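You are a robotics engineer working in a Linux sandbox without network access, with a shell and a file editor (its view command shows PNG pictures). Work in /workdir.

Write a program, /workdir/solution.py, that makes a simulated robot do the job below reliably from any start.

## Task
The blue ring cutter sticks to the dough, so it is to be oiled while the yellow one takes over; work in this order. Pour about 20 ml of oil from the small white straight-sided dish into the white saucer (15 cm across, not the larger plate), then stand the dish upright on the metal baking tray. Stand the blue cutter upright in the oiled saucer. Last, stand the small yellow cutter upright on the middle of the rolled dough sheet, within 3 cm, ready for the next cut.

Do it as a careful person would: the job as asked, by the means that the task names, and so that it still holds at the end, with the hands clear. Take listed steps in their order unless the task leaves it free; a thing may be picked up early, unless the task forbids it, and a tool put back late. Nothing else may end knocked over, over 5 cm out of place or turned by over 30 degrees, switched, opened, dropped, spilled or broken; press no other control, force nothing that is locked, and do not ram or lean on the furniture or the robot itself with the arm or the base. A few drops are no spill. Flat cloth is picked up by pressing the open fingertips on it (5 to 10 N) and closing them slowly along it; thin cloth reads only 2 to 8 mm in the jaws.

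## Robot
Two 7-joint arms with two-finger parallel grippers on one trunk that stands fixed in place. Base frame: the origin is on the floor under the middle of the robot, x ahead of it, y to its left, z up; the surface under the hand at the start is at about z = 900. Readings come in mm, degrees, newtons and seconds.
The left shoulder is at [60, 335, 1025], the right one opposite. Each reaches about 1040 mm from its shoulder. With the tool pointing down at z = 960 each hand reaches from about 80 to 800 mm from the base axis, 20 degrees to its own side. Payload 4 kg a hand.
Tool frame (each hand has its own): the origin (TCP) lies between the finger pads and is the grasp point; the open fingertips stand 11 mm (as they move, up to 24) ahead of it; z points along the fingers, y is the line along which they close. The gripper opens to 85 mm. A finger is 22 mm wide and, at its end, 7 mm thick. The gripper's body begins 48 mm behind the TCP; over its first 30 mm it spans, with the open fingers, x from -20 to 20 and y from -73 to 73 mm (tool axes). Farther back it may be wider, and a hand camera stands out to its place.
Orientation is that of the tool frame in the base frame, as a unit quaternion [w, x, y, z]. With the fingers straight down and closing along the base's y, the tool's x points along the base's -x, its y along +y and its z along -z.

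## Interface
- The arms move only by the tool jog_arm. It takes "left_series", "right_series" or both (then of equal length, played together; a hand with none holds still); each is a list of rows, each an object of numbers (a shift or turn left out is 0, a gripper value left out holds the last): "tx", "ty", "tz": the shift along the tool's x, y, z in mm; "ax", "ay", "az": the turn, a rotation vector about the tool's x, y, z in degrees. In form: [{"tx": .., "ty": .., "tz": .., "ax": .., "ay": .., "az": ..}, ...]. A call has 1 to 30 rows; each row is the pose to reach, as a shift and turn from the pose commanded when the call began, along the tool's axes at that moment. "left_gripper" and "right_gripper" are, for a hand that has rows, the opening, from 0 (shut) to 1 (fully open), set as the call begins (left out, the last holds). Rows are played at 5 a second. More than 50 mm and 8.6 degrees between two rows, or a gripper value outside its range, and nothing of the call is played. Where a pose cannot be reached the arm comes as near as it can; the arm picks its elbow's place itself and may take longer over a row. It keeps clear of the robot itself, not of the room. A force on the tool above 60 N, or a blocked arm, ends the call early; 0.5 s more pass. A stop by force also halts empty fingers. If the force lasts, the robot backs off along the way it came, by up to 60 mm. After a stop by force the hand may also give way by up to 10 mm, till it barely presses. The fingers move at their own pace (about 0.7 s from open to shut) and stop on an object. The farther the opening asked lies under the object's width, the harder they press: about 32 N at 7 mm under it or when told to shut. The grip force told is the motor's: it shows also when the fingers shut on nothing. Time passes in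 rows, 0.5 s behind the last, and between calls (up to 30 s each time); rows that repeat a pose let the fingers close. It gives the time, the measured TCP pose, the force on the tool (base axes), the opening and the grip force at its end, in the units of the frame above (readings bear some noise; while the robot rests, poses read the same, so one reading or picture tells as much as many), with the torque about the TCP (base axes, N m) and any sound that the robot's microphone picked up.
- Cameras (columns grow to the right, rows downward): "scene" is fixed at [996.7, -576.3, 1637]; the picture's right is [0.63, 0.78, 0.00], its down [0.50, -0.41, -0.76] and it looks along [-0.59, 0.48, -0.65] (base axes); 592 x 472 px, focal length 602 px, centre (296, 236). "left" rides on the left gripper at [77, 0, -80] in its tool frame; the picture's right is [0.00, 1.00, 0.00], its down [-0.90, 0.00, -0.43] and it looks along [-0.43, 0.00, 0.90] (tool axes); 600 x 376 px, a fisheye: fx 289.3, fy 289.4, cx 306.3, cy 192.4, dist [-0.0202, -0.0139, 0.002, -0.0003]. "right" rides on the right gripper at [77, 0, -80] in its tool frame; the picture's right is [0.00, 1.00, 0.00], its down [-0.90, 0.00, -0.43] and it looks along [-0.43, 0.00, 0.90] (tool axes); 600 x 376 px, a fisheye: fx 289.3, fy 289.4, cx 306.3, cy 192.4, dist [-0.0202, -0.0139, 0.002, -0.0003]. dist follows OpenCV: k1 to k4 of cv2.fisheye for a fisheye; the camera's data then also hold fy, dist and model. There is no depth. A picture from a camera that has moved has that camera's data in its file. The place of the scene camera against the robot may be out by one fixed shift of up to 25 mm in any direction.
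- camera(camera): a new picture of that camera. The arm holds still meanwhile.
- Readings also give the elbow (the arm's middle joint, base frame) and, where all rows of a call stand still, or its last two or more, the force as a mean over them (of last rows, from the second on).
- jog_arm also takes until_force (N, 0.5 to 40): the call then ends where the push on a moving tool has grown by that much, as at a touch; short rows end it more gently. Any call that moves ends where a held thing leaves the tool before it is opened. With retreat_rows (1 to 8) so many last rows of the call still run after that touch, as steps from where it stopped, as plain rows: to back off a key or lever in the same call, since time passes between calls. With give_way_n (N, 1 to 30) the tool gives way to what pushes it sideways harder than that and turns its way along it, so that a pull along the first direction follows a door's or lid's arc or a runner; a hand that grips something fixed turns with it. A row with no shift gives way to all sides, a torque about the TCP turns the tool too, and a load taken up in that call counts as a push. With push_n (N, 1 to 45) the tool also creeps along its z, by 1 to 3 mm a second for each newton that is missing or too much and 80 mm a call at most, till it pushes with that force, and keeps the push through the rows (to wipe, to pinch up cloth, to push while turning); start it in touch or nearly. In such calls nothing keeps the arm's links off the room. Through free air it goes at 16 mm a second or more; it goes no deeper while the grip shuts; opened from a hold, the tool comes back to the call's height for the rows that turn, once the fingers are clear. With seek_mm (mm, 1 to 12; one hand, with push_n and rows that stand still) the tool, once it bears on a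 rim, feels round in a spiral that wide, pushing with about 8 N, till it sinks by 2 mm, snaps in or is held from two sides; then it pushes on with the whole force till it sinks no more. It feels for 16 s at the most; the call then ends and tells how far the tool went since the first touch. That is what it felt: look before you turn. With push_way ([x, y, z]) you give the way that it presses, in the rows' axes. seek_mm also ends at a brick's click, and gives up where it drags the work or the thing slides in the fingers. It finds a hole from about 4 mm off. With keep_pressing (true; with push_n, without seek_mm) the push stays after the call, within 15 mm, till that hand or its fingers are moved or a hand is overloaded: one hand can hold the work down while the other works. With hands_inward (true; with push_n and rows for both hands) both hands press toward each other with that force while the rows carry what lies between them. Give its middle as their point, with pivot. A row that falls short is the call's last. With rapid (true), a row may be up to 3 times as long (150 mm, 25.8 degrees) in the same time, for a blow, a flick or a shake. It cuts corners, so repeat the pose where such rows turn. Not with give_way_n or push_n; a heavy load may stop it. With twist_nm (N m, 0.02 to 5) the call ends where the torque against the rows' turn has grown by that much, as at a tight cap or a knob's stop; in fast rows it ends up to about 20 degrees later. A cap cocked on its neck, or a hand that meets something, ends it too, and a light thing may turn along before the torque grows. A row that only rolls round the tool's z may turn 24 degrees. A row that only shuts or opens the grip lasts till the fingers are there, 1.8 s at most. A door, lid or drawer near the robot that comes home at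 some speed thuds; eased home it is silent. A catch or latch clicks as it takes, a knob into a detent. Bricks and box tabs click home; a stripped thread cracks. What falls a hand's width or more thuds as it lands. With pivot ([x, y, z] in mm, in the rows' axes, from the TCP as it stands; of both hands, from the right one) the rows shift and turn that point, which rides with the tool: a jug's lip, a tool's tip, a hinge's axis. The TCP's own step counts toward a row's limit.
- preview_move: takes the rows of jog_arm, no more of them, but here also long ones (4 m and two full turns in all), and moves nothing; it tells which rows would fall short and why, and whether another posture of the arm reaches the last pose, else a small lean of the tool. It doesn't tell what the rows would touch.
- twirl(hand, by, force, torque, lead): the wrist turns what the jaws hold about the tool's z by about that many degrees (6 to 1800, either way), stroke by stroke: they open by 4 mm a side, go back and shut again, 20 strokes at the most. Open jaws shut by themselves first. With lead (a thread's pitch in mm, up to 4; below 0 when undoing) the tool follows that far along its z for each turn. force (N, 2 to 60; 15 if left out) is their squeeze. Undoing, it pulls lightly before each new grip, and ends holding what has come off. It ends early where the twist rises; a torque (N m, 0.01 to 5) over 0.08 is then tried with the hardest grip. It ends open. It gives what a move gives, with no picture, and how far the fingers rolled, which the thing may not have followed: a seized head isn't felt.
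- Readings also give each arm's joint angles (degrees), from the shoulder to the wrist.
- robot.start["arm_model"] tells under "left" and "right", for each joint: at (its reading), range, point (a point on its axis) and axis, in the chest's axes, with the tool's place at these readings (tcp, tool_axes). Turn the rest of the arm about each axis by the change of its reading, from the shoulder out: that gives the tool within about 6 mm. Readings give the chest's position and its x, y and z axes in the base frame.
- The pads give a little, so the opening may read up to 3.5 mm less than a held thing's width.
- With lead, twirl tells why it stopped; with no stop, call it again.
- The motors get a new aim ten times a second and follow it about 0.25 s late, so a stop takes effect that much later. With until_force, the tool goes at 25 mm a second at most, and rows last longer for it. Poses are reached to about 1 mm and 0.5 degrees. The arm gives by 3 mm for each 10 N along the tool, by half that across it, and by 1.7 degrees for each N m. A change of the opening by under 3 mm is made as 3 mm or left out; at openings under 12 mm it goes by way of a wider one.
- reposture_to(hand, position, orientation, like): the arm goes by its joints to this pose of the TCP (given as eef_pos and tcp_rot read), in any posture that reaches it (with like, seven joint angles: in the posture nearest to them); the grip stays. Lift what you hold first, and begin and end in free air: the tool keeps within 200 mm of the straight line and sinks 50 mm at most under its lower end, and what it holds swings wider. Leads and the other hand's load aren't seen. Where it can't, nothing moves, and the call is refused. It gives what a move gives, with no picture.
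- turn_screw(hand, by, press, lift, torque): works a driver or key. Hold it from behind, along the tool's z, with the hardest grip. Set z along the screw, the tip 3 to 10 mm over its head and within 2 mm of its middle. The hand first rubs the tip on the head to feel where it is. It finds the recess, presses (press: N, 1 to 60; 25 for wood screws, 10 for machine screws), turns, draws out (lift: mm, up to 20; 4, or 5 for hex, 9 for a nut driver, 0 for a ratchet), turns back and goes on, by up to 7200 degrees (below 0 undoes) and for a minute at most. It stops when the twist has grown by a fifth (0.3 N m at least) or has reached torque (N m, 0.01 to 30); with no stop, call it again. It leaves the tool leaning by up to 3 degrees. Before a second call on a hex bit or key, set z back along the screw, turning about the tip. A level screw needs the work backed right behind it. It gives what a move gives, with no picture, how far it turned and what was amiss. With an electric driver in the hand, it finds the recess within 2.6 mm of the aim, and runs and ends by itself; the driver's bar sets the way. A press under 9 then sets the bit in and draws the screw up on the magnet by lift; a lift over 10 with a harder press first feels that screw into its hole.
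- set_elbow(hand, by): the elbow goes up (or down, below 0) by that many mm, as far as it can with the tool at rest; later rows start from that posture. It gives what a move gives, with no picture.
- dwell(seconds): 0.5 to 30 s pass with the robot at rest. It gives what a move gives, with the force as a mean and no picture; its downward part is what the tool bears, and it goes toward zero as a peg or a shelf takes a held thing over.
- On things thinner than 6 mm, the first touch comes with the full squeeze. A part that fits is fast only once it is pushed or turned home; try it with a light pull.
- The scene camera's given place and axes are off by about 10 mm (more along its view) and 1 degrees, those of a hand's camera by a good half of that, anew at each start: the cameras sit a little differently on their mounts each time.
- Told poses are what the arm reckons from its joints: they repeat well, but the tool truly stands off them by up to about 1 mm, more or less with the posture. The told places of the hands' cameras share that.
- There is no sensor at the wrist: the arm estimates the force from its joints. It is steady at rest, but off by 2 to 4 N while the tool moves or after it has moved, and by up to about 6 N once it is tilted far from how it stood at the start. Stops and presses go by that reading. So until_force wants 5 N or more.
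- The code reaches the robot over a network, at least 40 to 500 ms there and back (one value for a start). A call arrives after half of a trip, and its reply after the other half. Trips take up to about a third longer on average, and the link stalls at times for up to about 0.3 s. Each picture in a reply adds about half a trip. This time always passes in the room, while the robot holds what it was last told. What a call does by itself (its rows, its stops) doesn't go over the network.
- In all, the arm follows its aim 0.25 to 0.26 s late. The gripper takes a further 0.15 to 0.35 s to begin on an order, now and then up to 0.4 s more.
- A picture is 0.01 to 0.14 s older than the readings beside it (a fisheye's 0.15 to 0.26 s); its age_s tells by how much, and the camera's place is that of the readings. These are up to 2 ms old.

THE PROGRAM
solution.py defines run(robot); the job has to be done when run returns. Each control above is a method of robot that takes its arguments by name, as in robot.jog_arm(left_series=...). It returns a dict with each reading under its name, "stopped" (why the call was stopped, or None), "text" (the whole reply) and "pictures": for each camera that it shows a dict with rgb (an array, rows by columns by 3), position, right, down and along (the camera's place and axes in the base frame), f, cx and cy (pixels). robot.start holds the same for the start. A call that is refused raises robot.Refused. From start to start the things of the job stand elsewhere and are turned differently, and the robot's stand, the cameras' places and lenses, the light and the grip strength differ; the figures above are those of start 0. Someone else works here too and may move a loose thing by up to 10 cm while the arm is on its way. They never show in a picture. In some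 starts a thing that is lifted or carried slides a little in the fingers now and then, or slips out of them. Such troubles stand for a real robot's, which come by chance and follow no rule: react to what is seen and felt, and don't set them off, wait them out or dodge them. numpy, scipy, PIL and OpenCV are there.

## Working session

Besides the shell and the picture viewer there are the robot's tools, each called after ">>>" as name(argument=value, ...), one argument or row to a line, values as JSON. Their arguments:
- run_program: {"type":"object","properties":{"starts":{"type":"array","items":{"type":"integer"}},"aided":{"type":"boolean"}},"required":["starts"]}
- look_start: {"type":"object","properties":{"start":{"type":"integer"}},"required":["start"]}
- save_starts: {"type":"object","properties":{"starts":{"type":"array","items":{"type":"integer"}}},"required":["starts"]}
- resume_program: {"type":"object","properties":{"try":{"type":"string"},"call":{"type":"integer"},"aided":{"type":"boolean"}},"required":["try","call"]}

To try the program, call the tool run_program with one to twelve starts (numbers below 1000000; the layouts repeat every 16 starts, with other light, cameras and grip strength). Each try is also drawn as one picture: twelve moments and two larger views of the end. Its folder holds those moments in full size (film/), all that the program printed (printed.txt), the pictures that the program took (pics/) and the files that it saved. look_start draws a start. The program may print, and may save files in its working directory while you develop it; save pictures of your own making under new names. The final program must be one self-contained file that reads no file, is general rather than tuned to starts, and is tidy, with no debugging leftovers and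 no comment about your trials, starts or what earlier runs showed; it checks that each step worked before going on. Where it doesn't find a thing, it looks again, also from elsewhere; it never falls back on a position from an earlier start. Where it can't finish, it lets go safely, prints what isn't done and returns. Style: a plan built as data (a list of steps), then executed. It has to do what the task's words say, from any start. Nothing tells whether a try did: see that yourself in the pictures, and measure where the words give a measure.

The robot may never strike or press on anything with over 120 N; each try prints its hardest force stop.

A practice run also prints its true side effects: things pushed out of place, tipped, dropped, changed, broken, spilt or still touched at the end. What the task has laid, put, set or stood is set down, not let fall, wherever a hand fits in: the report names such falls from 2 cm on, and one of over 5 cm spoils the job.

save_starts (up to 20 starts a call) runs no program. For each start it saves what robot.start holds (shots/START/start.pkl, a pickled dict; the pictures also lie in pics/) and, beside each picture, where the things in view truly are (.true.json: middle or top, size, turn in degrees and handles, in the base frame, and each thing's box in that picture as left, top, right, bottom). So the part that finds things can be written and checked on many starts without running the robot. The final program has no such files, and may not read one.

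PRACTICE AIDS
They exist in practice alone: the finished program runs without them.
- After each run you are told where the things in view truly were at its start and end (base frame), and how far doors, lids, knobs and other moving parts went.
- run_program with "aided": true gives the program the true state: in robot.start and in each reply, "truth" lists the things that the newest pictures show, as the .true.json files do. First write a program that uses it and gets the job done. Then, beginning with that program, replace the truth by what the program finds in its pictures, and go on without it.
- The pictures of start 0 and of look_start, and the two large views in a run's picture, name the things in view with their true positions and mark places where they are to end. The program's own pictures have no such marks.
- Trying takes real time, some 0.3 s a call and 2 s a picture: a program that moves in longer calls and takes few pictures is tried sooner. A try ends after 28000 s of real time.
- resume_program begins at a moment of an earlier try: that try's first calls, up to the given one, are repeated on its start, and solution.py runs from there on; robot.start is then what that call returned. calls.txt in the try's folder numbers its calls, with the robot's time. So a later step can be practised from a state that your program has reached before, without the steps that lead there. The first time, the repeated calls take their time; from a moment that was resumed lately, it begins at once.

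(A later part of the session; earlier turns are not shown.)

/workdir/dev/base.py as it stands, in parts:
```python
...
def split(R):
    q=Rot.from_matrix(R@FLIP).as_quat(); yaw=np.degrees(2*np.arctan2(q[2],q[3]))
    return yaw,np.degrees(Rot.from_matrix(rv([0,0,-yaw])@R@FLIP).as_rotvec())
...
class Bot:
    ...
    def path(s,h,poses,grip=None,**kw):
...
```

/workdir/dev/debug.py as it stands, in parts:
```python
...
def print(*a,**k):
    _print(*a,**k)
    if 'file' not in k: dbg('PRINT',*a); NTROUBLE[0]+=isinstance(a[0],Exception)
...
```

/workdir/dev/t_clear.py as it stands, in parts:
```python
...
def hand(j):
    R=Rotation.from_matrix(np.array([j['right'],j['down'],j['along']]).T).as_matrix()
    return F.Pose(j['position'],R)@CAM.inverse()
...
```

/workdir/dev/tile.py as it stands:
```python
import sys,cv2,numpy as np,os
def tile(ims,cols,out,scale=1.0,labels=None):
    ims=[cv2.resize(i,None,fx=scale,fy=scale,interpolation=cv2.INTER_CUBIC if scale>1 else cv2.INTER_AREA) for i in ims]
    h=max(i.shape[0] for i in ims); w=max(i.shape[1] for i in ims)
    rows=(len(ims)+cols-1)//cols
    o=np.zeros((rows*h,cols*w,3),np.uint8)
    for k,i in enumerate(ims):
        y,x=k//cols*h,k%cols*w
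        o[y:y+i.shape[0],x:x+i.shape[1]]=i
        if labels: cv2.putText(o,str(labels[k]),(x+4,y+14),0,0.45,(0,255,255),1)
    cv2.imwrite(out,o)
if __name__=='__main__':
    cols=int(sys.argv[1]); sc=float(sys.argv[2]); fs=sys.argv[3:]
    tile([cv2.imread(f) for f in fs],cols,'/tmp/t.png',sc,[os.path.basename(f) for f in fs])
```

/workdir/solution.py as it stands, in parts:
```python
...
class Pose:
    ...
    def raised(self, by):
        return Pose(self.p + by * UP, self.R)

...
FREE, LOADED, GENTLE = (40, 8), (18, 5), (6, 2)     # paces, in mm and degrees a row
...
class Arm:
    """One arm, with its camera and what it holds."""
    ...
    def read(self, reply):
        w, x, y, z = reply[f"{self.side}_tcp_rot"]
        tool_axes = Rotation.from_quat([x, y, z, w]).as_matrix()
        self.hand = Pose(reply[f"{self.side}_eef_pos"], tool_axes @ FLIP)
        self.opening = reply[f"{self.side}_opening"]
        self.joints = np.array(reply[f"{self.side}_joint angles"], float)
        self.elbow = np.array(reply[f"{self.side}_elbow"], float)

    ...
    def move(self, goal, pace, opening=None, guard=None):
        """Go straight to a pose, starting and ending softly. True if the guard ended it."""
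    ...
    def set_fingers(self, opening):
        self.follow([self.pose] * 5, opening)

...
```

View /tmp/t.png

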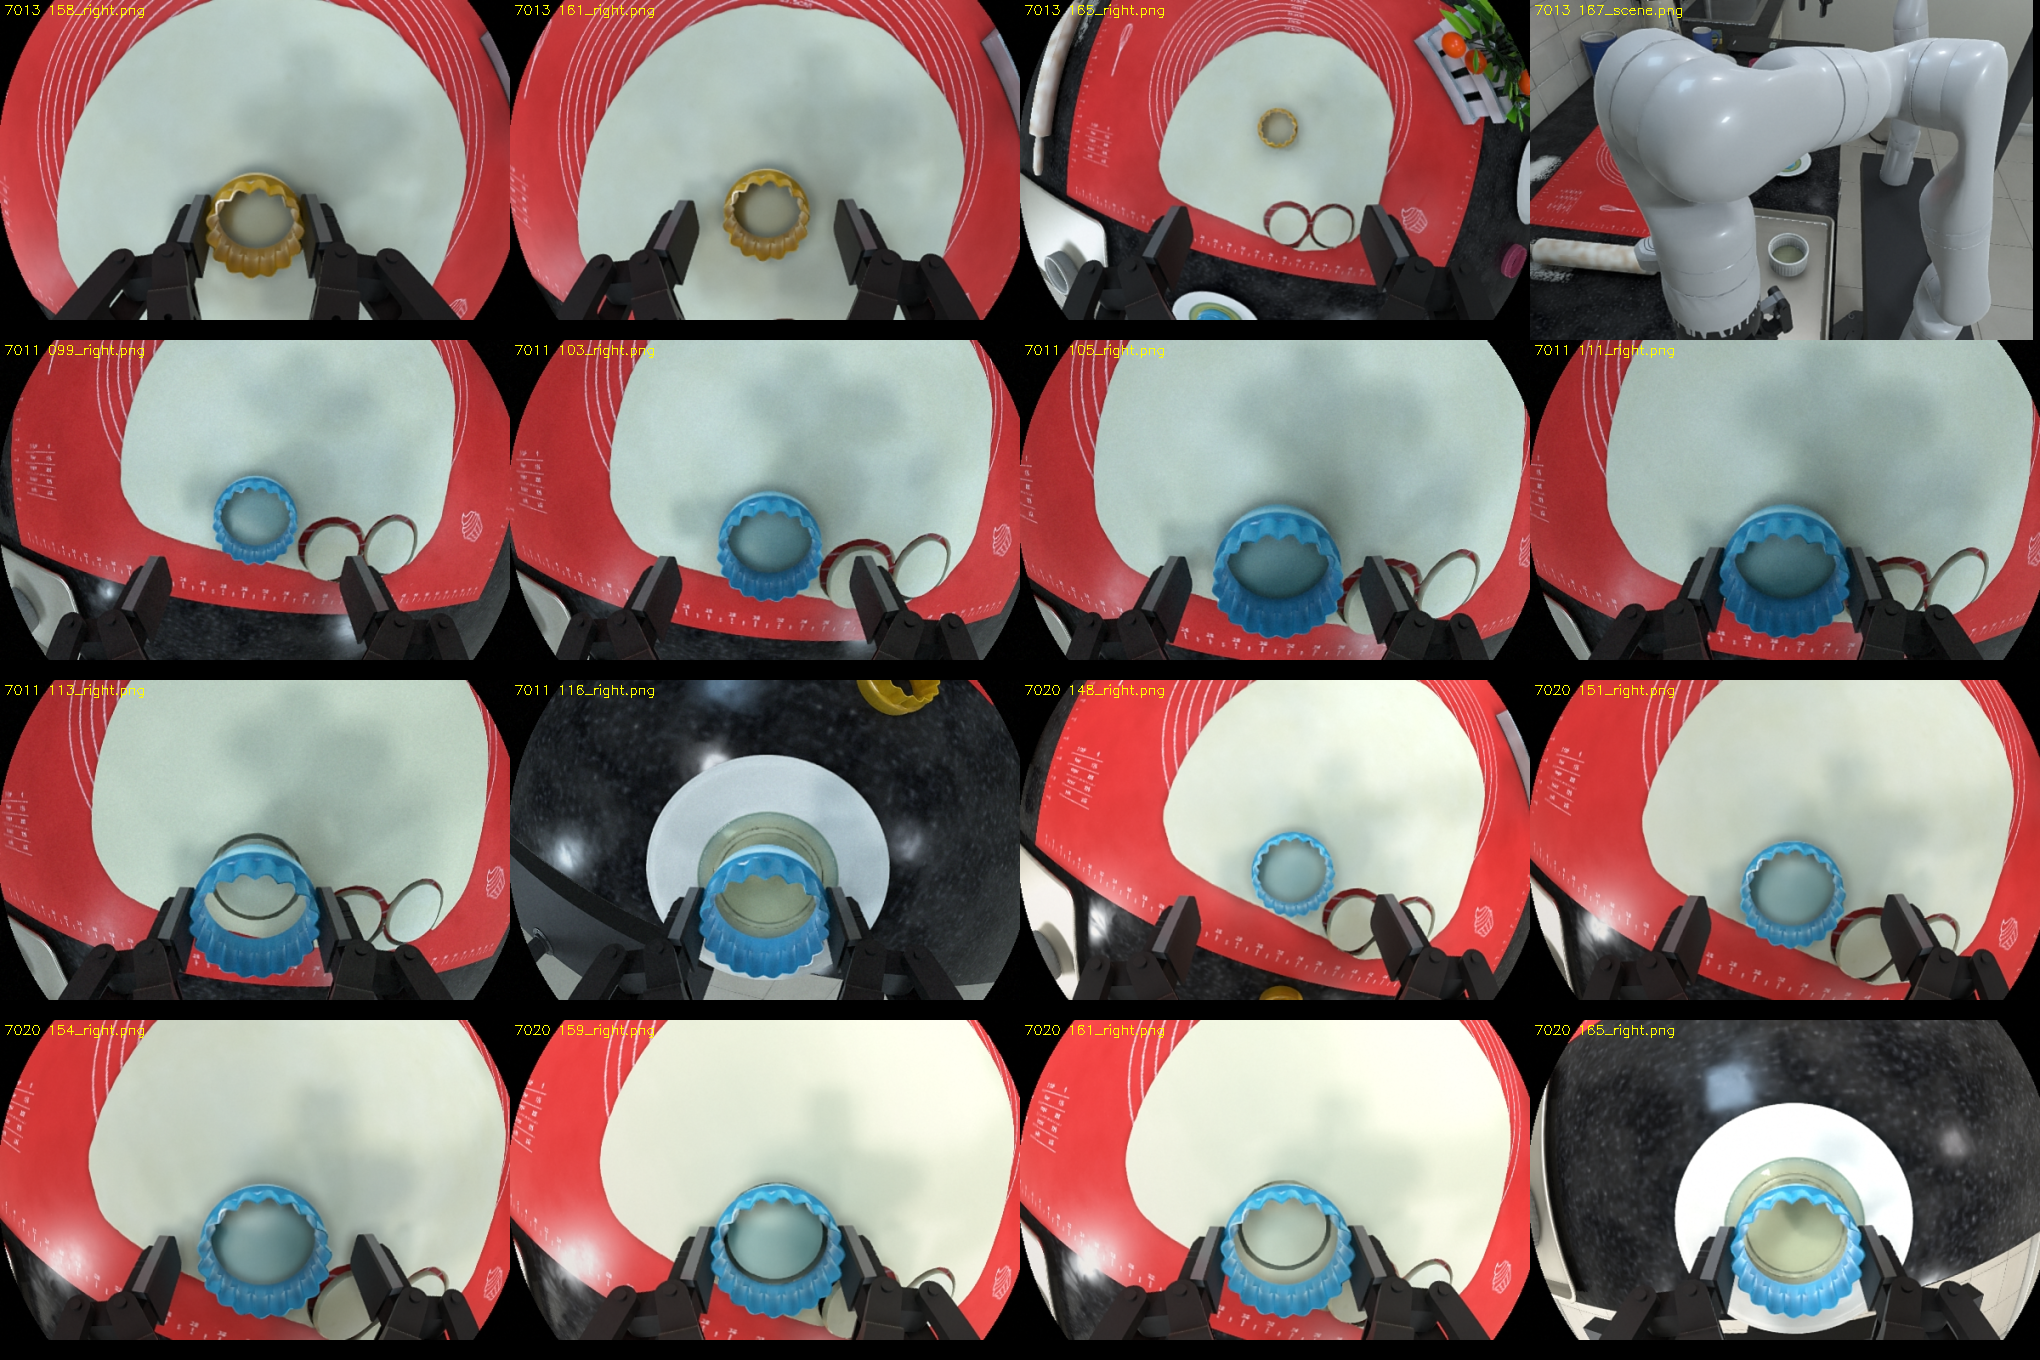

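```bash
cd /workdir; cmp final_053.py solution.py && echo same; cat mk.sh; ls src; sed -n 1,80p dev/debug.py; for s in 7011 7020; do echo == $s; cat runs/055_start$s/calls.txt | awk '{printf "%s:%s:%s  ", $1,$2,$4} END {print ""}' | fold -w 220; done
```

```text
same
#!/bin/bash
cd /workdir; cat src/a_base.py src/b_vision.py src/c_arm.py src/d_job.py > final.py; cat final.py "$@" > solution.py; python3 -m py_compile solution.py && wc -l final.py
a_base.py
b_vision.py
c_arm.py
d_job.py


# ---- development wrapper (not part of the final program)
import pickle, time, functools, traceback
LOG=[]; NAMES={SAUCER:'saucer',DISH:'oil dish',BLUE:'round dough cutter',YELLOW:'small dough cutter',TRAY:'baking tray',DOUGH:'dough sheet'}
TR={}; DBG=open('debug.txt','w'); CLK=[0]; NPIC=[0]
def dbg(*a): print('%6.1f p%d'%(CLK[0],NPIC[0]),*a,file=DBG,flush=True)
class Abort(BaseException): pass
LIMIT=[800,6]; NTROUBLE=[0]
class Proxy:
    def __init__(s,r): s._r=r; s.start=r.start; s.Refused=r.Refused; s.note('start',{},r.start)
    def note(s,n,k,rep):
        for x in rep.get('truth',[]) or []:
            if x['name'] in NAMES.values(): TR[x['name']]=x
        CLK[0]=rep.get('clock',CLK[0])
        if n=='camera':
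            NPIC[0]+=1; a=[a for a in JOB[0].arms if a.side==k['camera']]
            a=a[0] if a else None
            LOG.append(dict(n=NPIC[0],cam=k['camera'],pic=rep['pictures'][k['camera']],truth=dict(TR),clock=CLK[0],scene_mount=JOB[0].scene_mount,bodies=[b for x in JOB[0].arms for b in x.bodies()] if not a else None,where={t.name:(p.p,p.R) for t,p in JOB[0].where.items()},
                arm=a and dict(hand=(a.hand.p,a.hand.R),grip=(a.grip.p,a.grip.R),load=a.load and a.load.name,opening=a.opening,mount=a.mount),stack=[f.name for f in traceback.extract_stack()][-9:-3]))
        if n=='set_elbow': dbg('   ELBOW',k,np.round(rep[k['hand']+'_joint angles']),np.round(rep[k['hand']+'_elbow']),rep['text'][:100].replace('\n',' '))
        if rep.get('stopped'): dbg('   stop:',rep['stopped'][:110],[np.round(rep[h+'_ft_force'],1).tolist() for h in('left','right') if h+'_series' in k])
        if 'thud' in rep.get('text','') or 'sound' in rep.get('text',''): dbg('   SOUND',[l for l in rep['text'].split('\n') if 'thud' in l or 'sound' in l])
    def __getattr__(s,n):
        def f(**k):
            if CLK[0]>LIMIT[0] or NTROUBLE[0]>LIMIT[1]: raise Abort()
            rep=getattr(s._r,n)(**k); s.note(n,k,rep); return rep
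        return f
def terr(thing,pose):
    t=TR.get(NAMES[thing])
    if not t: return ''
    if isinstance(thing,Flat): return 'err %s'%np.round(pose.p[:2]-t['centre'][:2],1)
    return 'err %s tilt %.1f/%s'%(np.round(pose.place([0,0,thing.height/2+.3])-t['centre'],1),pose.tilt,t.get('tilt'))
def hook(o,n,after):
    g=o[n] if isinstance(o,dict) else getattr(o,n)
    @functools.wraps(g)
    def f(*a,**k):
        r=g(*a,**k); after(r,*a,**k); return r
    o.__setitem__(n,f) if isinstance(o,dict) else setattr(o,n,f)
hook(Job,'find',lambda r,s,v,t,*a,**k: dbg('find',t.name,'scene' if v.fisheye is None else 'hand','NONE' if r is None else '%s sup %.2f seen %.2f %s'%(np.round(r.pose.p),r.support,r.seen,terr(t,r.pose))) if v.fisheye is not None or r is None or VERB else 0)
VERB=False
def _fit(r,views,t,*a,**k):
    c=traceback.extract_stack()[-3].name
    if c=='calibrate': dbg('calib sup %.2f'%r.support,np.round(r.mount,2),terr(t,r.pose))
hook(globals(),'fit',_fit)
def _held(r,v,t,hand,grip):
    g=hand@grip.inverse(); dbg('inhand',t.name,'sup %.2f seen %.2f'%(r.support,r.seen),'d',np.round(g.local(r.pose.p),1),np.round(turn_vector(g.R.T@r.pose.R)[:2],1),terr(t,r.pose))
hook(globals(),'fit_held',_held)
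hook(globals(),'gauge_oil',lambda r,v,d: dbg('   gauge tilt %.1f'%d.tilt,r and round(r,1),'kept %.1f'%oil_kept(d.tilt)))
hook(globals(),'gauge_pool',lambda r,v,d: dbg('   pool',r and round(r,1),r and 'r %.2f'%np.interp(r,*POOL_VOLUME[::-1])))
hook(Job,'tilt_dish',lambda r,s,a,y,t,rate,*w: rate<1 and dbg('   poured at %.1f'%a.pose.tilt))
hook(Arm,'reaches',lambda r,a,p: r or dbg('   preview short'))
hook(Job,'choose',lambda r,s,t,*a,**k: dbg('choose',t.name,r[0].side,'lean %.0f'%-turn_vector(r[1].R)[1],'yaw-b %.0f'%wrap(r[2]-r[0].bearing(s.where[t].p))))
hook(Arm,'set_fingers',lambda r,a,o: dbg('fingers',o,'->',a.opening,'z %.1f'%a.hand.p[2],'q',np.round(a.joints)))
hook(Arm,'untwist',lambda r,a,g: dbg('UNTWIST',a.side,np.round(a.joints)))
hook(Job,'carry',lambda r,s,a,g: dbg('carried to',np.round(g.p),'yaw-b %.0f'%wrap(g.yaw-a.bearing(g.p)),'ease %.0f'%a.ease(a.hand),'q',np.round(a.joints)))
hook(Job,'search',lambda r,s,t: dbg('SEARCHED',t.name))
JOB=[None]; hook(Job,'__init__',lambda r,s,*a: JOB.__setitem__(0,s))
_print=print
def print(*a,**k):
    _print(*a,**k)
    if 'file' not in k: dbg('PRINT',*a); NTROUBLE[0]+=isinstance(a[0],Exception)
_run=run
def run(robot):
    t0=time.time()
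    try: _run(Proxy(robot))
    except Abort: _print('ABORTED (practice limit)')
    finally:
        dbg('real %.0f s'%(time.time()-t0))
        for e in LOG: e['pic']={**e['pic'],'rgb':cv2.imencode('.png',np.asarray(e['pic']['rgb']))[1]}
        pickle.dump(LOG,open('log.pkl','wb'))
== 7011
1:5.3:jog_arm  2:11.0:jog_arm  3:13.4:jog_arm  4:20.4:reposture_to  5:22.8:jog_arm  6:23.2:camera  7:35.7:jog_arm  8:36.0:camera  9:40.8:jog_arm  10:41.2:camera  11:45.7:jog_arm  12:46.0:camera  13:50.7:jog_arm  14:51.2:
camera  15:55.9:jog_arm  16:56.2:camera  17:63.4:jog_arm  18:63.8:camera  19:71.3:camera  20:78.9:jog_arm  21:79.3:camera  22:84.0:jog_arm  23:84.3:camera  24:86.8:jog_arm  25:90.0:jog_arm  26:90.3:camera  27:93.5:jog_ar
m  28:93.9:camera  29:97.0:jog_arm  30:97.4:camera  31:101.2:jog_arm  32:101.5:camera  33:102.1:preview_move  34:108.0:jog_arm  35:108.5:camera  36:113.0:jog_arm  37:114.8:dwell  38:115.2:camera  39:117.3:jog_arm  40:119
.2:dwell  41:119.6:camera  42:122.9:jog_arm  43:124.7:dwell  44:125.1:camera  45:127.2:jog_arm  46:129.2:dwell  47:129.7:camera  48:131.4:camera  49:134.3:jog_arm  50:139.4:jog_arm  51:143.3:dwell  52:145.8:jog_arm  53:1
48.2:dwell  54:148.6:camera  55:151.2:dwell  56:151.5:camera  57:156.3:jog_arm  58:161.7:jog_arm  59:166.9:jog_arm  60:167.3:camera  61:171.0:jog_arm  62:171.4:camera  63:174.3:jog_arm  64:174.7:camera  65:178.0:jog_arm 
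 66:178.4:camera  67:181.3:jog_arm  68:184.0:jog_arm  69:184.3:camera  70:187.1:jog_arm  71:189.8:jog_arm  72:190.2:camera  73:191.6:camera  74:197.3:jog_arm  75:197.6:camera  76:200.1:jog_arm  77:203.4:jog_arm  78:203.8
:camera  79:206.9:jog_arm  80:207.3:camera  81:210.2:jog_arm  82:212.9:jog_arm  83:215.1:jog_arm  84:217.8:jog_arm  85:218.2:camera  86:222.3:jog_arm  87:222.7:camera  88:229.3:jog_arm  89:229.7:camera  90:232.3:jog_arm 
 91:232.7:camera  92:235.6:jog_arm  93:236.0:camera  94:239.9:jog_arm  95:240.3:camera  96:243.6:jog_arm  97:246.1:jog_arm  98:246.5:camera  99:249.4:jog_arm  100:251.9:jog_arm  101:252.3:camera  102:253.1:camera  103:25
8.3:jog_arm  104:258.7:camera  105:262.3:jog_arm  106:262.7:camera  107:265.2:jog_arm  108:268.8:jog_arm  109:269.2:camera  110:272.4:jog_arm  111:272.8:camera  112:275.9:jog_arm  113:276.3:camera  114:279.4:jog_arm  115
:279.8:camera  116:285.9:jog_arm  117:286.3:camera  118:288.8:jog_arm  119:289.2:camera  120:292.2:jog_arm  121:292.6:camera  122:295.5:jog_arm  123:295.9:camera  124:298.8:jog_arm  125:301.3:jog_arm  126:301.7:camera  1
27:305.6:jog_arm  128:308.3:jog_arm  129:308.7:camera  130:313.4:jog_arm  131:313.8:camera  
== 7020
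1:5.3:jog_arm  2:11.0:jog_arm  3:11.3:camera  4:24.6:jog_arm  5:25.0:camera  6:29.6:jog_arm  7:30.0:camera  8:34.4:jog_arm  9:34.8:camera  10:39.0:jog_arm  11:39.4:camera  12:44.0:jog_arm  13:44.4:camera  14:51.0:jog_arm
  15:51.4:camera  16:59.2:camera  17:66.9:jog_arm  18:67.3:camera  19:71.4:jog_arm  20:71.7:camera  21:74.2:jog_arm  22:77.2:jog_arm  23:77.6:camera  24:80.7:jog_arm  25:81.1:camera  26:84.2:jog_arm  27:84.6:camera  28:8
8.2:jog_arm  29:88.6:camera  30:89.2:preview_move  31:93.0:jog_arm  32:93.4:camera  33:95.7:jog_arm  34:98.8:jog_arm  35:100.6:dwell  36:101.0:camera  37:103.1:jog_arm  38:104.9:dwell  39:105.3:camera  40:108.0:dwell  41
:110.1:jog_arm  42:113.3:jog_arm  43:115.4:jog_arm  44:119.3:jog_arm  45:122.3:jog_arm  46:122.7:camera  47:125.5:jog_arm  48:125.9:camera  49:129.2:jog_arm  50:129.6:camera  51:132.5:jog_arm  52:134.9:jog_arm  53:135.3:
camera  54:139.2:jog_arm  55:139.6:camera  56:144.3:jog_arm  57:144.6:camera  58:148.9:jog_arm  59:149.3:camera  60:151.7:jog_arm  61:154.8:jog_arm  62:155.1:camera  63:158.3:jog_arm  64:158.6:camera  65:161.7:jog_arm  6
6:162.1:camera  67:165.8:jog_arm  68:166.2:camera  69:166.7:preview_move  70:170.6:jog_arm  71:171.0:camera  72:175.7:jog_arm  73:177.6:dwell  74:177.9:camera  75:180.0:jog_arm  76:182.0:dwell  77:182.4:camera  78:184.4:
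jog_arm  79:186.3:dwell  80:186.7:camera  81:188.7:jog_arm  82:190.6:dwell  83:191.0:camera  84:192.6:camera  85:196.0:jog_arm  86:201.1:jog_arm  87:204.9:dwell  88:207.4:jog_arm  89:209.7:dwell  90:210.1:camera  91:214.
0:dwell  92:214.3:camera  93:216.4:camera  94:220.5:jog_arm  95:223.7:jog_arm  96:227.6:dwell  97:230.5:jog_arm  98:232.8:dwell  99:233.2:camera  100:235.8:dwell  101:236.2:camera  102:242.1:jog_arm  103:249.0:jog_arm  1
04:249.4:camera  105:253.5:jog_arm  106:253.8:camera  107:256.7:jog_arm  108:257.1:camera  109:261.1:jog_arm  110:261.5:camera  111:264.8:jog_arm  112:267.2:jog_arm  113:267.6:camera  114:270.3:jog_arm  115:273.6:jog_arm
  116:273.9:camera  117:277.2:camera  118:282.3:jog_arm  119:282.6:camera  120:285.0:jog_arm  121:288.3:jog_arm  122:288.6:camera  123:292.0:jog_arm  124:292.3:camera  125:295.2:jog_arm  126:297.9:jog_arm  127:299.9:jog_
arm  128:302.6:jog_arm  129:302.9:camera  130:305.8:jog_arm  131:306.1:camera  132:310.3:jog_arm  133:314.1:jog_arm  134:314.5:camera  135:317.1:jog_arm  136:317.4:camera  137:320.3:jog_arm  138:320.6:camera  139:323.8:j
og_arm  140:324.2:camera  141:327.2:jog_arm  142:329.7:jog_arm  143:330.1:camera  144:332.9:jog_arm  145:335.2:jog_arm  146:335.6:camera  147:336.4:camera  148:341.2:jog_arm  149:341.6:camera  150:344.6:jog_arm  151:344.
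9:camera  152:347.3:jog_arm  153:350.8:jog_arm  154:351.2:camera  155:354.3:jog_arm  156:354.7:camera  157:357.8:jog_arm  158:358.1:camera  159:361.2:jog_arm  160:361.5:camera  161:366.2:jog_arm  162:366.6:camera  163:36
9.0:jog_arm  164:369.4:camera  165:372.2:jog_arm  166:372.6:camera  167:375.4:jog_arm  168:375.8:camera  169:378.6:jog_arm  170:381.1:jog_arm  171:381.4:camera  172:384.1:jog_arm  173:386.8:jog_arm  174:387.1:camera  175
:392.4:jog_arm  176:392.7:camera  
```

```bash
cd /workdir; sed -n 640,800p solution.py; cat dev/exp_cut2.py; cat runs/055_start7011/pics/105_right.json; echo; cat runs/055_start7011/pics/111_right.json
```

```text
    return np.vstack([*itertools.chain(*map(gripper_bodies, openings)), base, camera])


class Arm:
    """One arm, with its camera and what it holds."""

    UPPER, FORE, HAND = 421.0, 314.0, 309.5

    def __init__(self, robot, side):
        self.robot, self.side = robot, side
        self.mirror = 1 if side == "right" else -1
        self.shoulder = np.array([60.0, -332.0 * self.mirror, 1025.0])
        self.mount = None           # the camera's error on its mount, once measured
        self.load = None            # the thing held
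        self.grip = Pose()          # the hand in the frame of the thing held
        self.read(robot.start)

    def read(self, reply):
        w, x, y, z = reply[f"{self.side}_tcp_rot"]
        tool_axes = Rotation.from_quat([x, y, z, w]).as_matrix()
        self.hand = Pose(reply[f"{self.side}_eef_pos"], tool_axes @ FLIP)
        self.opening = reply[f"{self.side}_opening"]
        self.joints = np.array(reply[f"{self.side}_joint angles"], float)
        self.elbow = np.array(reply[f"{self.side}_elbow"], float)

    @property
    def pose(self):
        """The pose of the load, or of the hand when it is empty."""
        return self.hand @ self.grip.inverse()

    @property
    def twist(self):
        """How far the wrist is wound, counterclockwise from above."""
        return self.mirror * self.joints[6]

    def bodies(self):
        """Convex pieces that cover the arm with some room to spare."""
        ball = circles([(45, -55), (72, 0), (45, 55)], 8)
        joints = [self.shoulder, self.elbow, *self.hand.place([self.HAND * UP, 100 * UP])]
        hand = self.hand.place(hand_points(round(self.opening)))
        return [hand] + [[a + ball, b + ball] for a, b in zip(joints, joints[1:])]

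    def bearing(self, p):
        """The heading of a place from the shoulder."""
        return float(np.degrees(np.arctan2(p[1] - self.shoulder[1], p[0] - self.shoulder[0])))

    def posture(self, hand):
        """Rough joint angles, shoulder to wrist, that reach a pose with the elbow up. Or None."""
        wrist = hand.place(self.HAND * UP)
        span = np.linalg.norm(wrist - self.shoulder)
        bend = (span ** 2 - self.UPPER ** 2 - self.FORE ** 2) / (2 * self.UPPER * self.FORE)
        if abs(bend) >= 1:
            return None
        along = (wrist - self.shoulder) / span
        rise = np.arccos((span ** 2 + self.UPPER ** 2 - self.FORE ** 2) / (2 * span * self.UPPER))
        upper = along * np.cos(rise) + unit(UP - along * along[2]) * np.sin(rise)
        fore = unit(along * span - upper * self.UPPER) @ hand.R
        angles = np.degrees([np.arccos(along[2]) - rise, 0, np.arccos(bend), 0, np.arccos(-fore[2]),
                             self.mirror * np.arctan2(-fore[1], fore[0])])
        return np.r_[self.mirror * self.bearing(wrist), angles]

    def ease(self, hand):
        """By how many degrees the joints stay clear of their ends and the wrist of the robot."""
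        q = self.posture(hand)
        if q is None:
            return -90.0
        wrist = hand.place(self.HAND * UP)
        room = min(apart(wrist, column) for column in (POLE, self.shoulder * [1, -1, 1]))
        return min(q[1] + 20, q[3] - 15, 135 - q[3], 3 * (q[5] - 28), 117 - q[5], 175 - abs(q[6]),
                   (room - 180) / 3)

    def series(self, poses):
        """The rows that take the load, or the empty hand, through some poses."""
        steps = [self.hand.inverse() @ pose @ self.grip for pose in poses]
        rows = [np.r_[FLIP @ step.p, FLIP @ turn_vector(step.R)].tolist() for step in steps]
        return {f"{self.side}_series": [dict(zip(ROW_KEYS, row)) for row in rows]}

    def reaches(self, poses):
        """Whether the robot says that it can take the load through some poses."""
        return "fall short" not in self.robot.preview_move(**self.series(poses))["text"]

    def holds(self):
        """Whether the load still keeps the fingers apart."""
        return self.load is not None and self.opening > HOLDS[self.load].width / 2

    def follow(self, poses, opening=None, guard=None):
        """Go through some poses. True if the guard, a force, ended the move at a touch."""
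        order = self.series([*poses, poses[-1], poses[-1]])
        if opening is not None:
            order[f"{self.side}_gripper"] = opening / 85
        if guard is not None:
            order["until_force"] = guard
        reply = self.robot.jog_arm(**order)
        self.read(reply)
        stopped = reply["stopped"] or ""
        if self.load and ("left the tool" in stopped or not self.holds()):
            raise Trouble(f"the {self.load.name} slipped in the fingers")
        if guard is not None and "as much as was asked" in stopped:
            return True
        if stopped:
            raise Trouble(f"the {self.side} arm {stopped}")
        distance, angle = self.pose.gap_to(poses[-1])
        if distance > 6 or angle > 3:
            raise OutOfReach(f"the {self.side} arm fell short of a pose")
        return False

    def way(self, goal):
        """The poses, by share, of a straight way to a goal on which the wrist never winds up.

        An upright load stays so. Otherwise it is the hand that leans evenly on the way.
        """
        grip = self.grip if max(self.pose.tilt, goal.tilt) > 20 else Pose()
        start, end = self.pose @ grip, goal @ grip
        twists = np.array([self.twist + wrap(start.yaw - self.bearing(start.p) - self.twist),
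                           wrap(end.yaw - self.bearing(end.p))])
        leans = np.array([turn_vector(turn(z=-self.bearing(pose.p)) @ pose.R @ turn(z=-twist))
                          for pose, twist in zip((start, end), twists)])

        def between(share):
            mix = np.array([1 - share, share])
            p = mix @ [start.p, end.p]
            R = turn(z=self.bearing(p)) @ turn(*mix @ leans) @ turn(z=mix @ twists)
            return Pose(p, R) @ grip.inverse()

        return between

    def move(self, goal, pace, opening=None, guard=None):
        """Go straight to a pose, starting and ending softly. True if the guard ended it."""
        between = self.way(goal)
        shares = np.linspace(0, 1, 21)
        gaps = np.array([between(a).gap_to(between(b)) for a, b in zip(shares, shares[1:])])
        count = max(1, int(np.ceil((gaps * 20 / pace).max())))
        legs = int(np.ceil(count / 25))
        speeds = np.r_[0.25, 0.75, np.ones(int(np.ceil(count / legs)) - 1), 0.6, 0.2]
        for leg in range(legs):
            poses = [between((leg + share) / legs) for share in np.cumsum(speeds) / speeds.sum()]
            if self.follow(poses, opening, guard):
                return True
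            if guard is None:
                self.raise_elbow()
        return False

    def raise_elbow(self):
        """Bring the elbow back up if it has swung out and down."""
        q = self.posture(self.hand)
        if q is None:
            return
        sag = self.shoulder[2] + self.UPPER * np.cos(np.radians(q[1])) - self.elbow[2]
        if sag > 50:
            with contextlib.suppress(self.robot.Refused):
                self.read(self.robot.set_elbow(hand=self.side, by=float(sag)))

    def set_fingers(self, opening):
        self.follow([self.pose] * 5, opening)

    def pinch_up(self, width):
        """Lift a thing a little in a light grip, so that the full squeeze cannot press it down."""
        self.set_fingers(width + 5)
        self.set_fingers(width)
        with contextlib.suppress(Trouble):
            self.move(self.hand.raised(3), GENTLE)


LIMIT[:]=[3000,20]
def ringiness(job,arm,spot):
    v=arm.face(spot,210); im=v.tint('white'); best=0
    for dx,dy in itertools.product(range(-5,6),repeat=2):
        p=v.sample(im,circles([(25,0),(29.3,0),(33.5,0)],48)+spot+[dx,dy,0])
        best=max(best,np.nanmedian((p[0]+p[2])/2-p[1]))
    return best
def force(job,arm):
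    r=job.robot.dwell(seconds=0.5); return np.array(r[arm.side+'_ft_force'])
def x_cut(job):
    arm=job.arms[1]; job.inspect(DOUGH,arm); D=job.where[DOUGH].p
    spots=[job.footing(D+[x,y,0]) for x,y in((-60,75),(-20,70),(-15,20),(-25,-30),(-15,-75),(-70,10))]
    hold=HOLDS[BLUE]; k=0
    for n,(variant,off) in enumerate(CASES):
        job.inspect(BLUE,arm); grip=hold.grip(job.choose(BLUE,SAUCER,False) and (10 if job.where[BLUE].p[0]<700 else 20)); yaw=arm.bearing(job.where[BLUE].p)
        c=np.array(TR['round dough cutter']['centre'],float); pose=Pose([*c[:2],908]).at_yaw(yaw); aim=pose@Pose([0,off,0])
        arm.travel((aim@grip).at_height(CLEAR+5),hold.opening); arm.move((aim@grip).raised(30),LOADED); arm.move(aim@grip,GENTLE)
        rng=np.random.default_rng(n//2); F=variant
        for rep in range(12):
            if rep:
                arm.set_fingers(hold.opening); aim=pose@Pose([rng.uniform(-3,3),(-1)**rep*rng.uniform(0,1.5),rng.uniform(-1,1)],turn(z=rng.uniform(-9,9)))
                arm.move(aim@grip,GENTLE)
            for step in variant: arm.set_fingers(step)
        arm.load,arm.grip=BLUE,pose.inverse()@arm.hand; job.check_grip(arm); t=TR['round dough cutter']['tilt']
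        arm.move(aloft(BLUE,pose),GENTLE); job.check_grip(arm)
        new=spots[k%len(spots)]; k+=1
        goal=job.best_yaw(arm,BLUE,arm.grip,Pose(new))[1]; job.carry(arm,goal); job.set_down(arm,goal)
        _print(n,'at',c[:2],'lean %.0f'%-turn_vector(grip.R)[1],'off',off,F,'tilt',t,'ring %.0f'%ringiness(job,arm,pose.p),flush=True)
CASES=[([0],0),([64,58,0],0)]*3
PLAN[1:]=[Step('x',x_cut)]; ATTEMPTS=1
{"position": [812.7, -220.7, 1029.6], "right": [0.143, -0.9897, -0.0011], "down": [-0.9533, -0.138, 0.2685], "along": [-0.2659, -0.0374, -0.9633], "f": 289.3, "cx": 306.3, "cy": 192.4, "fy": 289.4, "dist": [-0.0202, -0.0139, 0.002, -0.0003], "model": "fisheye", "age_s": 0.231}
{"position": [812.5, -220.2, 1031.7], "right": [0.1429, -0.9897, -0.0011], "down": [-0.9534, -0.1379, 0.2683], "along": [-0.2657, -0.0373, -0.9634], "f": 289.3, "cx": 306.3, "cy": 192.4, "fy": 289.4, "dist": [-0.0202, -0.0139, 0.002, -0.0003], "model": "fisheye", "age_s": 0.232}
```

```bash
cd /workdir; cat > dev/exp_ring.py <<'E'


def run(robot):
    arm = Arm(robot, "right")
    def note(what):
        r = robot.dwell(seconds=0.5); arm.read(r)
        print(what, 'open', r['right_opening'], 'grip', r['right_grasp_force'], 'F', r['right_ft_force'], 'p', np.round(arm.hand.p, 1), 'tilt %.0f' % arm.hand.tilt)
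    def look(): robot.camera(camera="right")
    note('start')
    arm.set_fingers(64); note('64'); look()
    arm.set_fingers(59); note('59'); look()
    arm.move(arm.hand.raised(3), GENTLE); note('up3'); look()
    arm.set_fingers(0); note('shut'); look()
    arm.move(arm.hand.raised(25), GENTLE); note('up25'); look()
E
cat final_053.py dev/exp_ring.py > solution.py; grep -n "^GENTLE\|GENTLE =" -A2 final_053.py | head
```

```text
620:FREE, LOADED, GENTLE = (40, 8), (18, 5), (6, 2)     # paces, in mm and degrees a row
621-ROW_KEYS = "tx", "ty", "tz", "ax", "ay", "az"
622-
```

>>> resume_program(
  try="055_start7011",
  call=80,
)

```text
start 7011: the program ran to its end; ended at 232 s after 16 calls; force stops 0; side effects: cutter is still touched; picture: runs/056_start7011/film.png
truly, at the start (base frame, mm): oil dish middle [589.0, -107.0, 923.0], turned 160.0 degrees; saucer middle [434.0, -464.0, 910.0], turned 126.0 degrees; baking tray middle [505.0, 170.0, 909.0], turned -90.0 degrees; round dough cutter middle [752.0, -232.0, 925.0], turned -83.0 degrees; small dough cutter middle [585.0, -491.0, 917.0], turned 105.0 degrees; dough sheet middle [839.0, -266.0, 904.0]
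truly, at the end (base frame, mm): oil dish middle [505.0, 167.0, 927.0], turned -123.0 degrees; saucer middle [434.0, -464.0, 910.0], turned 126.0 degrees; baking tray middle [505.0, 170.0, 909.0], turned -90.0 degrees; round dough cutter middle [752.0, -230.0, 953.0], turned -83.0 degrees; small dough cutter middle [585.0, -491.0, 917.0], turned 105.0 degrees; dough sheet middle [839.0, -266.0, 905.0]; dough round middle [723.0, -304.0, 905.0]; dough scrap middle [702.0, -345.0, 904.0]; dough round middle [734.0, -364.0, 905.0]; silicone baking mat middle [900.0, -250.0, 900.0], its own corners [[649.0, 100.0, 900.0], [648.0, -600.0, 900.0], [1151.0, -600.0, 900.0], [1152.0, 100.0, 900.0]], 99% lying open; artificial mandarin plant middle [1018.0, -518.0, 1019.0], turned -40.0 degrees; rolling pin middle [880.0, 190.0, 928.0], turned 2.0 degrees
truly, parts that move: top left chest drawer slides from 0 (shut) to 475 (open) mm: 0 at the start, 0 to 0 on the way, 0 at the end; second left chest drawer slides from 0 (shut) to 475 (open) mm: 0 at the start, 0 to 0 on the way, 0 at the end
start open 85.2 grip 0.1 F [-2.0, -1.7, 0.4] p [ 751.7 -231.   937.2] tilt 10
64 open 64.5 grip 0.1 F [-2.0, -1.6, 0.5] p [ 751.7 -231.1  937.2] tilt 10
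59 open 60.5 grip 2.7 F [-1.2, -1.7, 1.0] p [ 751.3 -230.2  937.2] tilt 10
up3 open 60.5 grip 3.2 F [-1.9, -2.5, -0.2] p [ 751.3 -230.6  939.8] tilt 10
shut open 60.5 grip 35.6 F [-1.8, -2.6, 0.4] p [ 751.3 -230.7  939.7] tilt 10
up25 open 60.5 grip 35.2 F [-1.0, -1.1, 0.3] p [ 751.3 -230.5  964.7] tilt 10
```

>>> resume_program(
  try="055_start7020",
  call=124,
)

```text
start 7020: the program ran to its end; ended at 316 s after 16 calls; force stops 0; side effects: cutter is still touched; picture: runs/057_start7020/film.png
truly, at the start (base frame, mm): oil dish middle [540.0, 56.0, 923.0], turned 165.0 degrees; saucer middle [434.0, -100.0, 910.0], turned -98.0 degrees; baking tray middle [505.0, 320.0, 909.0], turned -90.0 degrees; round dough cutter middle [752.0, -82.0, 925.0], turned -83.0 degrees; small dough cutter middle [613.0, -125.0, 917.0], turned 86.0 degrees; dough sheet middle [839.0, -116.0, 904.0]
truly, at the end (base frame, mm): oil dish middle [469.0, 226.0, 927.0], turned -99.0 degrees; saucer middle [434.0, -100.0, 910.0], turned -98.0 degrees; baking tray middle [505.0, 320.0, 909.0], turned -90.0 degrees; round dough cutter middle [753.0, -83.0, 953.0], turned -84.0 degrees; small dough cutter middle [613.0, -125.0, 917.0], turned 86.0 degrees; dough sheet middle [839.0, -116.0, 904.0]; dough round middle [724.0, -154.0, 906.0]; dough scrap middle [702.0, -195.0, 904.0]; dough round middle [734.0, -214.0, 905.0]; silicone baking mat middle [900.0, -100.0, 900.0], its own corners [[648.0, 250.0, 900.0], [649.0, -450.0, 900.0], [1152.0, -450.0, 900.0], [1151.0, 250.0, 900.0]], 99% lying open; artificial mandarin plant middle [1019.0, -367.0, 1019.0], turned -40.0 degrees; rolling pin middle [880.0, 340.0, 928.0], turned 2.0 degrees
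truly, parts that move: top left chest drawer slides from 0 (shut) to 475 (open) mm: 0 at the start, 0 to 0 on the way, 0 at the end
start open 85.2 grip 0.1 F [-1.4, -0.7, 0.8] p [749.  -85.7 936.2] tilt 20
64 open 64.4 grip 0.1 F [-1.3, -0.7, 0.8] p [749.  -85.8 936.3] tilt 20
59 open 60.4 grip 3.6 F [-1.5, -1.9, -0.3] p [748.8 -85.8 936.4] tilt 20
up3 open 60.4 grip 3.7 F [-0.9, -2.2, 0.9] p [748.7 -85.7 939.4] tilt 20
shut open 60.4 grip 41.0 F [-0.8, -2.2, 1.2] p [748.7 -85.7 939.5] tilt 20
up25 open 60.4 grip 40.6 F [-0.6, -2.1, 0.1] p [749.1 -85.6 964.1] tilt 20
```

```bash
cd /workdir; cp final_053.py solution.py; ls runs | tail -3
```

```text
055_start7021
056_start7011
057_start7020
```

```bash
cd /workdir; cmp final_053.py solution.py && echo "solution.py is the final version"; python3 - <<'E'
import sys,glob,cv2,os
sys.path.insert(0,'dev')
from tile import tile
fs=[]
for d in ('runs/056_start7011','runs/057_start7020'):
    g=sorted(glob.glob(d+'/pics/*_right.png'))[-5:]
    print(g); fs+=g
tile([cv2.imread(f)[130:376,170:450] for f in fs],5,'/tmp/t.png',1.4,[f.split('_start')[1][:4]+' '+n for f,n in zip(fs,['64','59','up3','shut','up25']*2)])
E
```

```text
solution.py is the final version
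['runs/056_start7011/pics/112_right.png', 'runs/056_start7011/pics/115_right.png', 'runs/056_start7011/pics/118_right.png', 'runs/056_start7011/pics/122_right.png', 'runs/056_start7011/pics/125_right.png']
['runs/057_start7020/pics/160_right.png', 'runs/057_start7020/pics/164_right.png', 'runs/057_start7020/pics/167_right.png', 'runs/057_start7020/pics/170_right.png', 'runs/057_start7020/pics/173_right.png']
```

View /tmp/t.png

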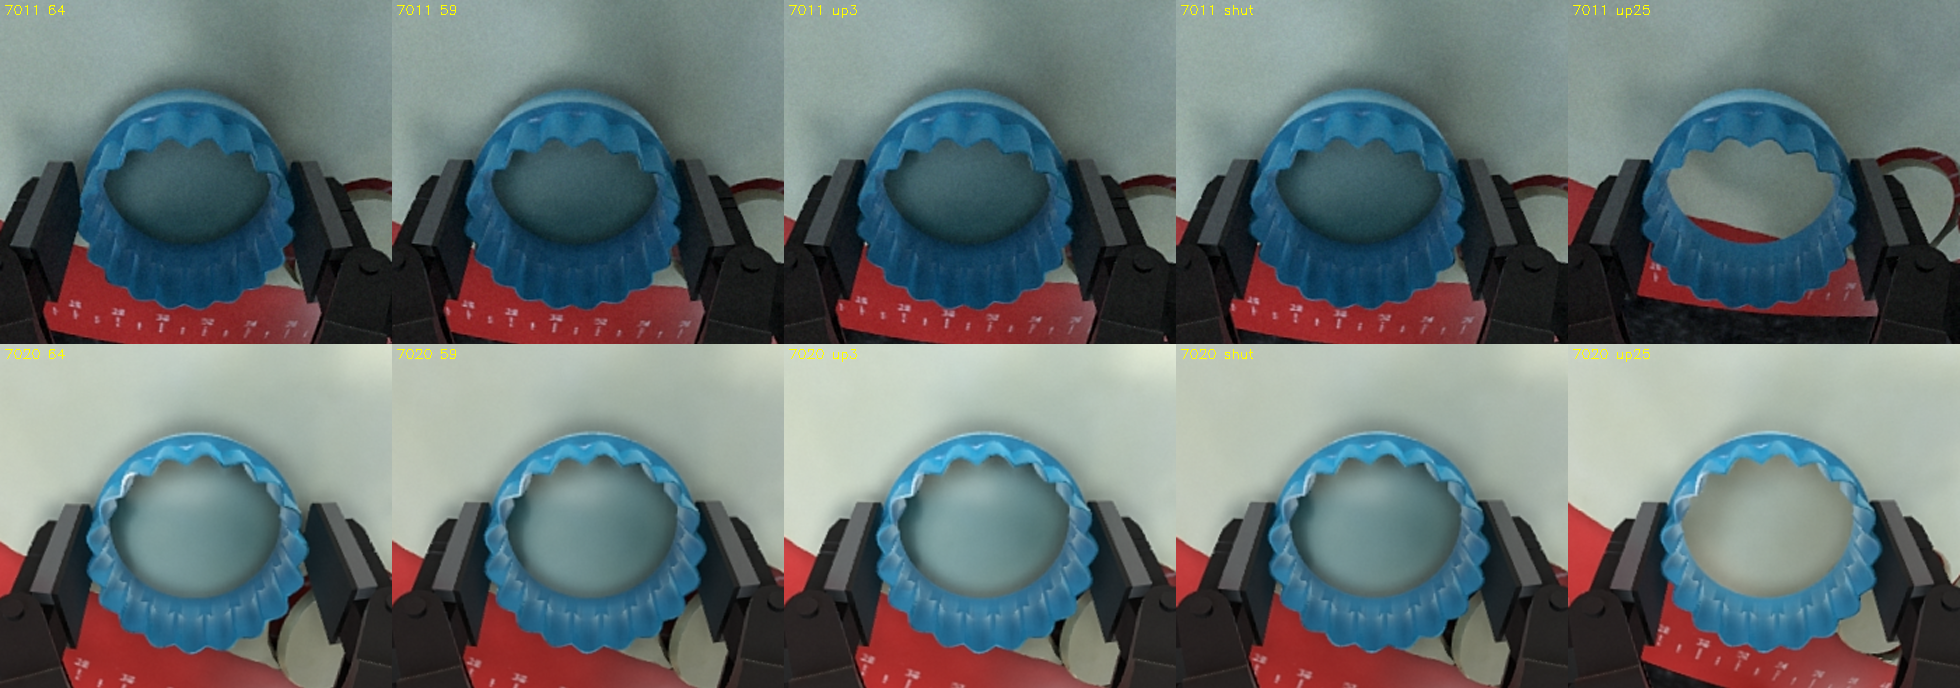

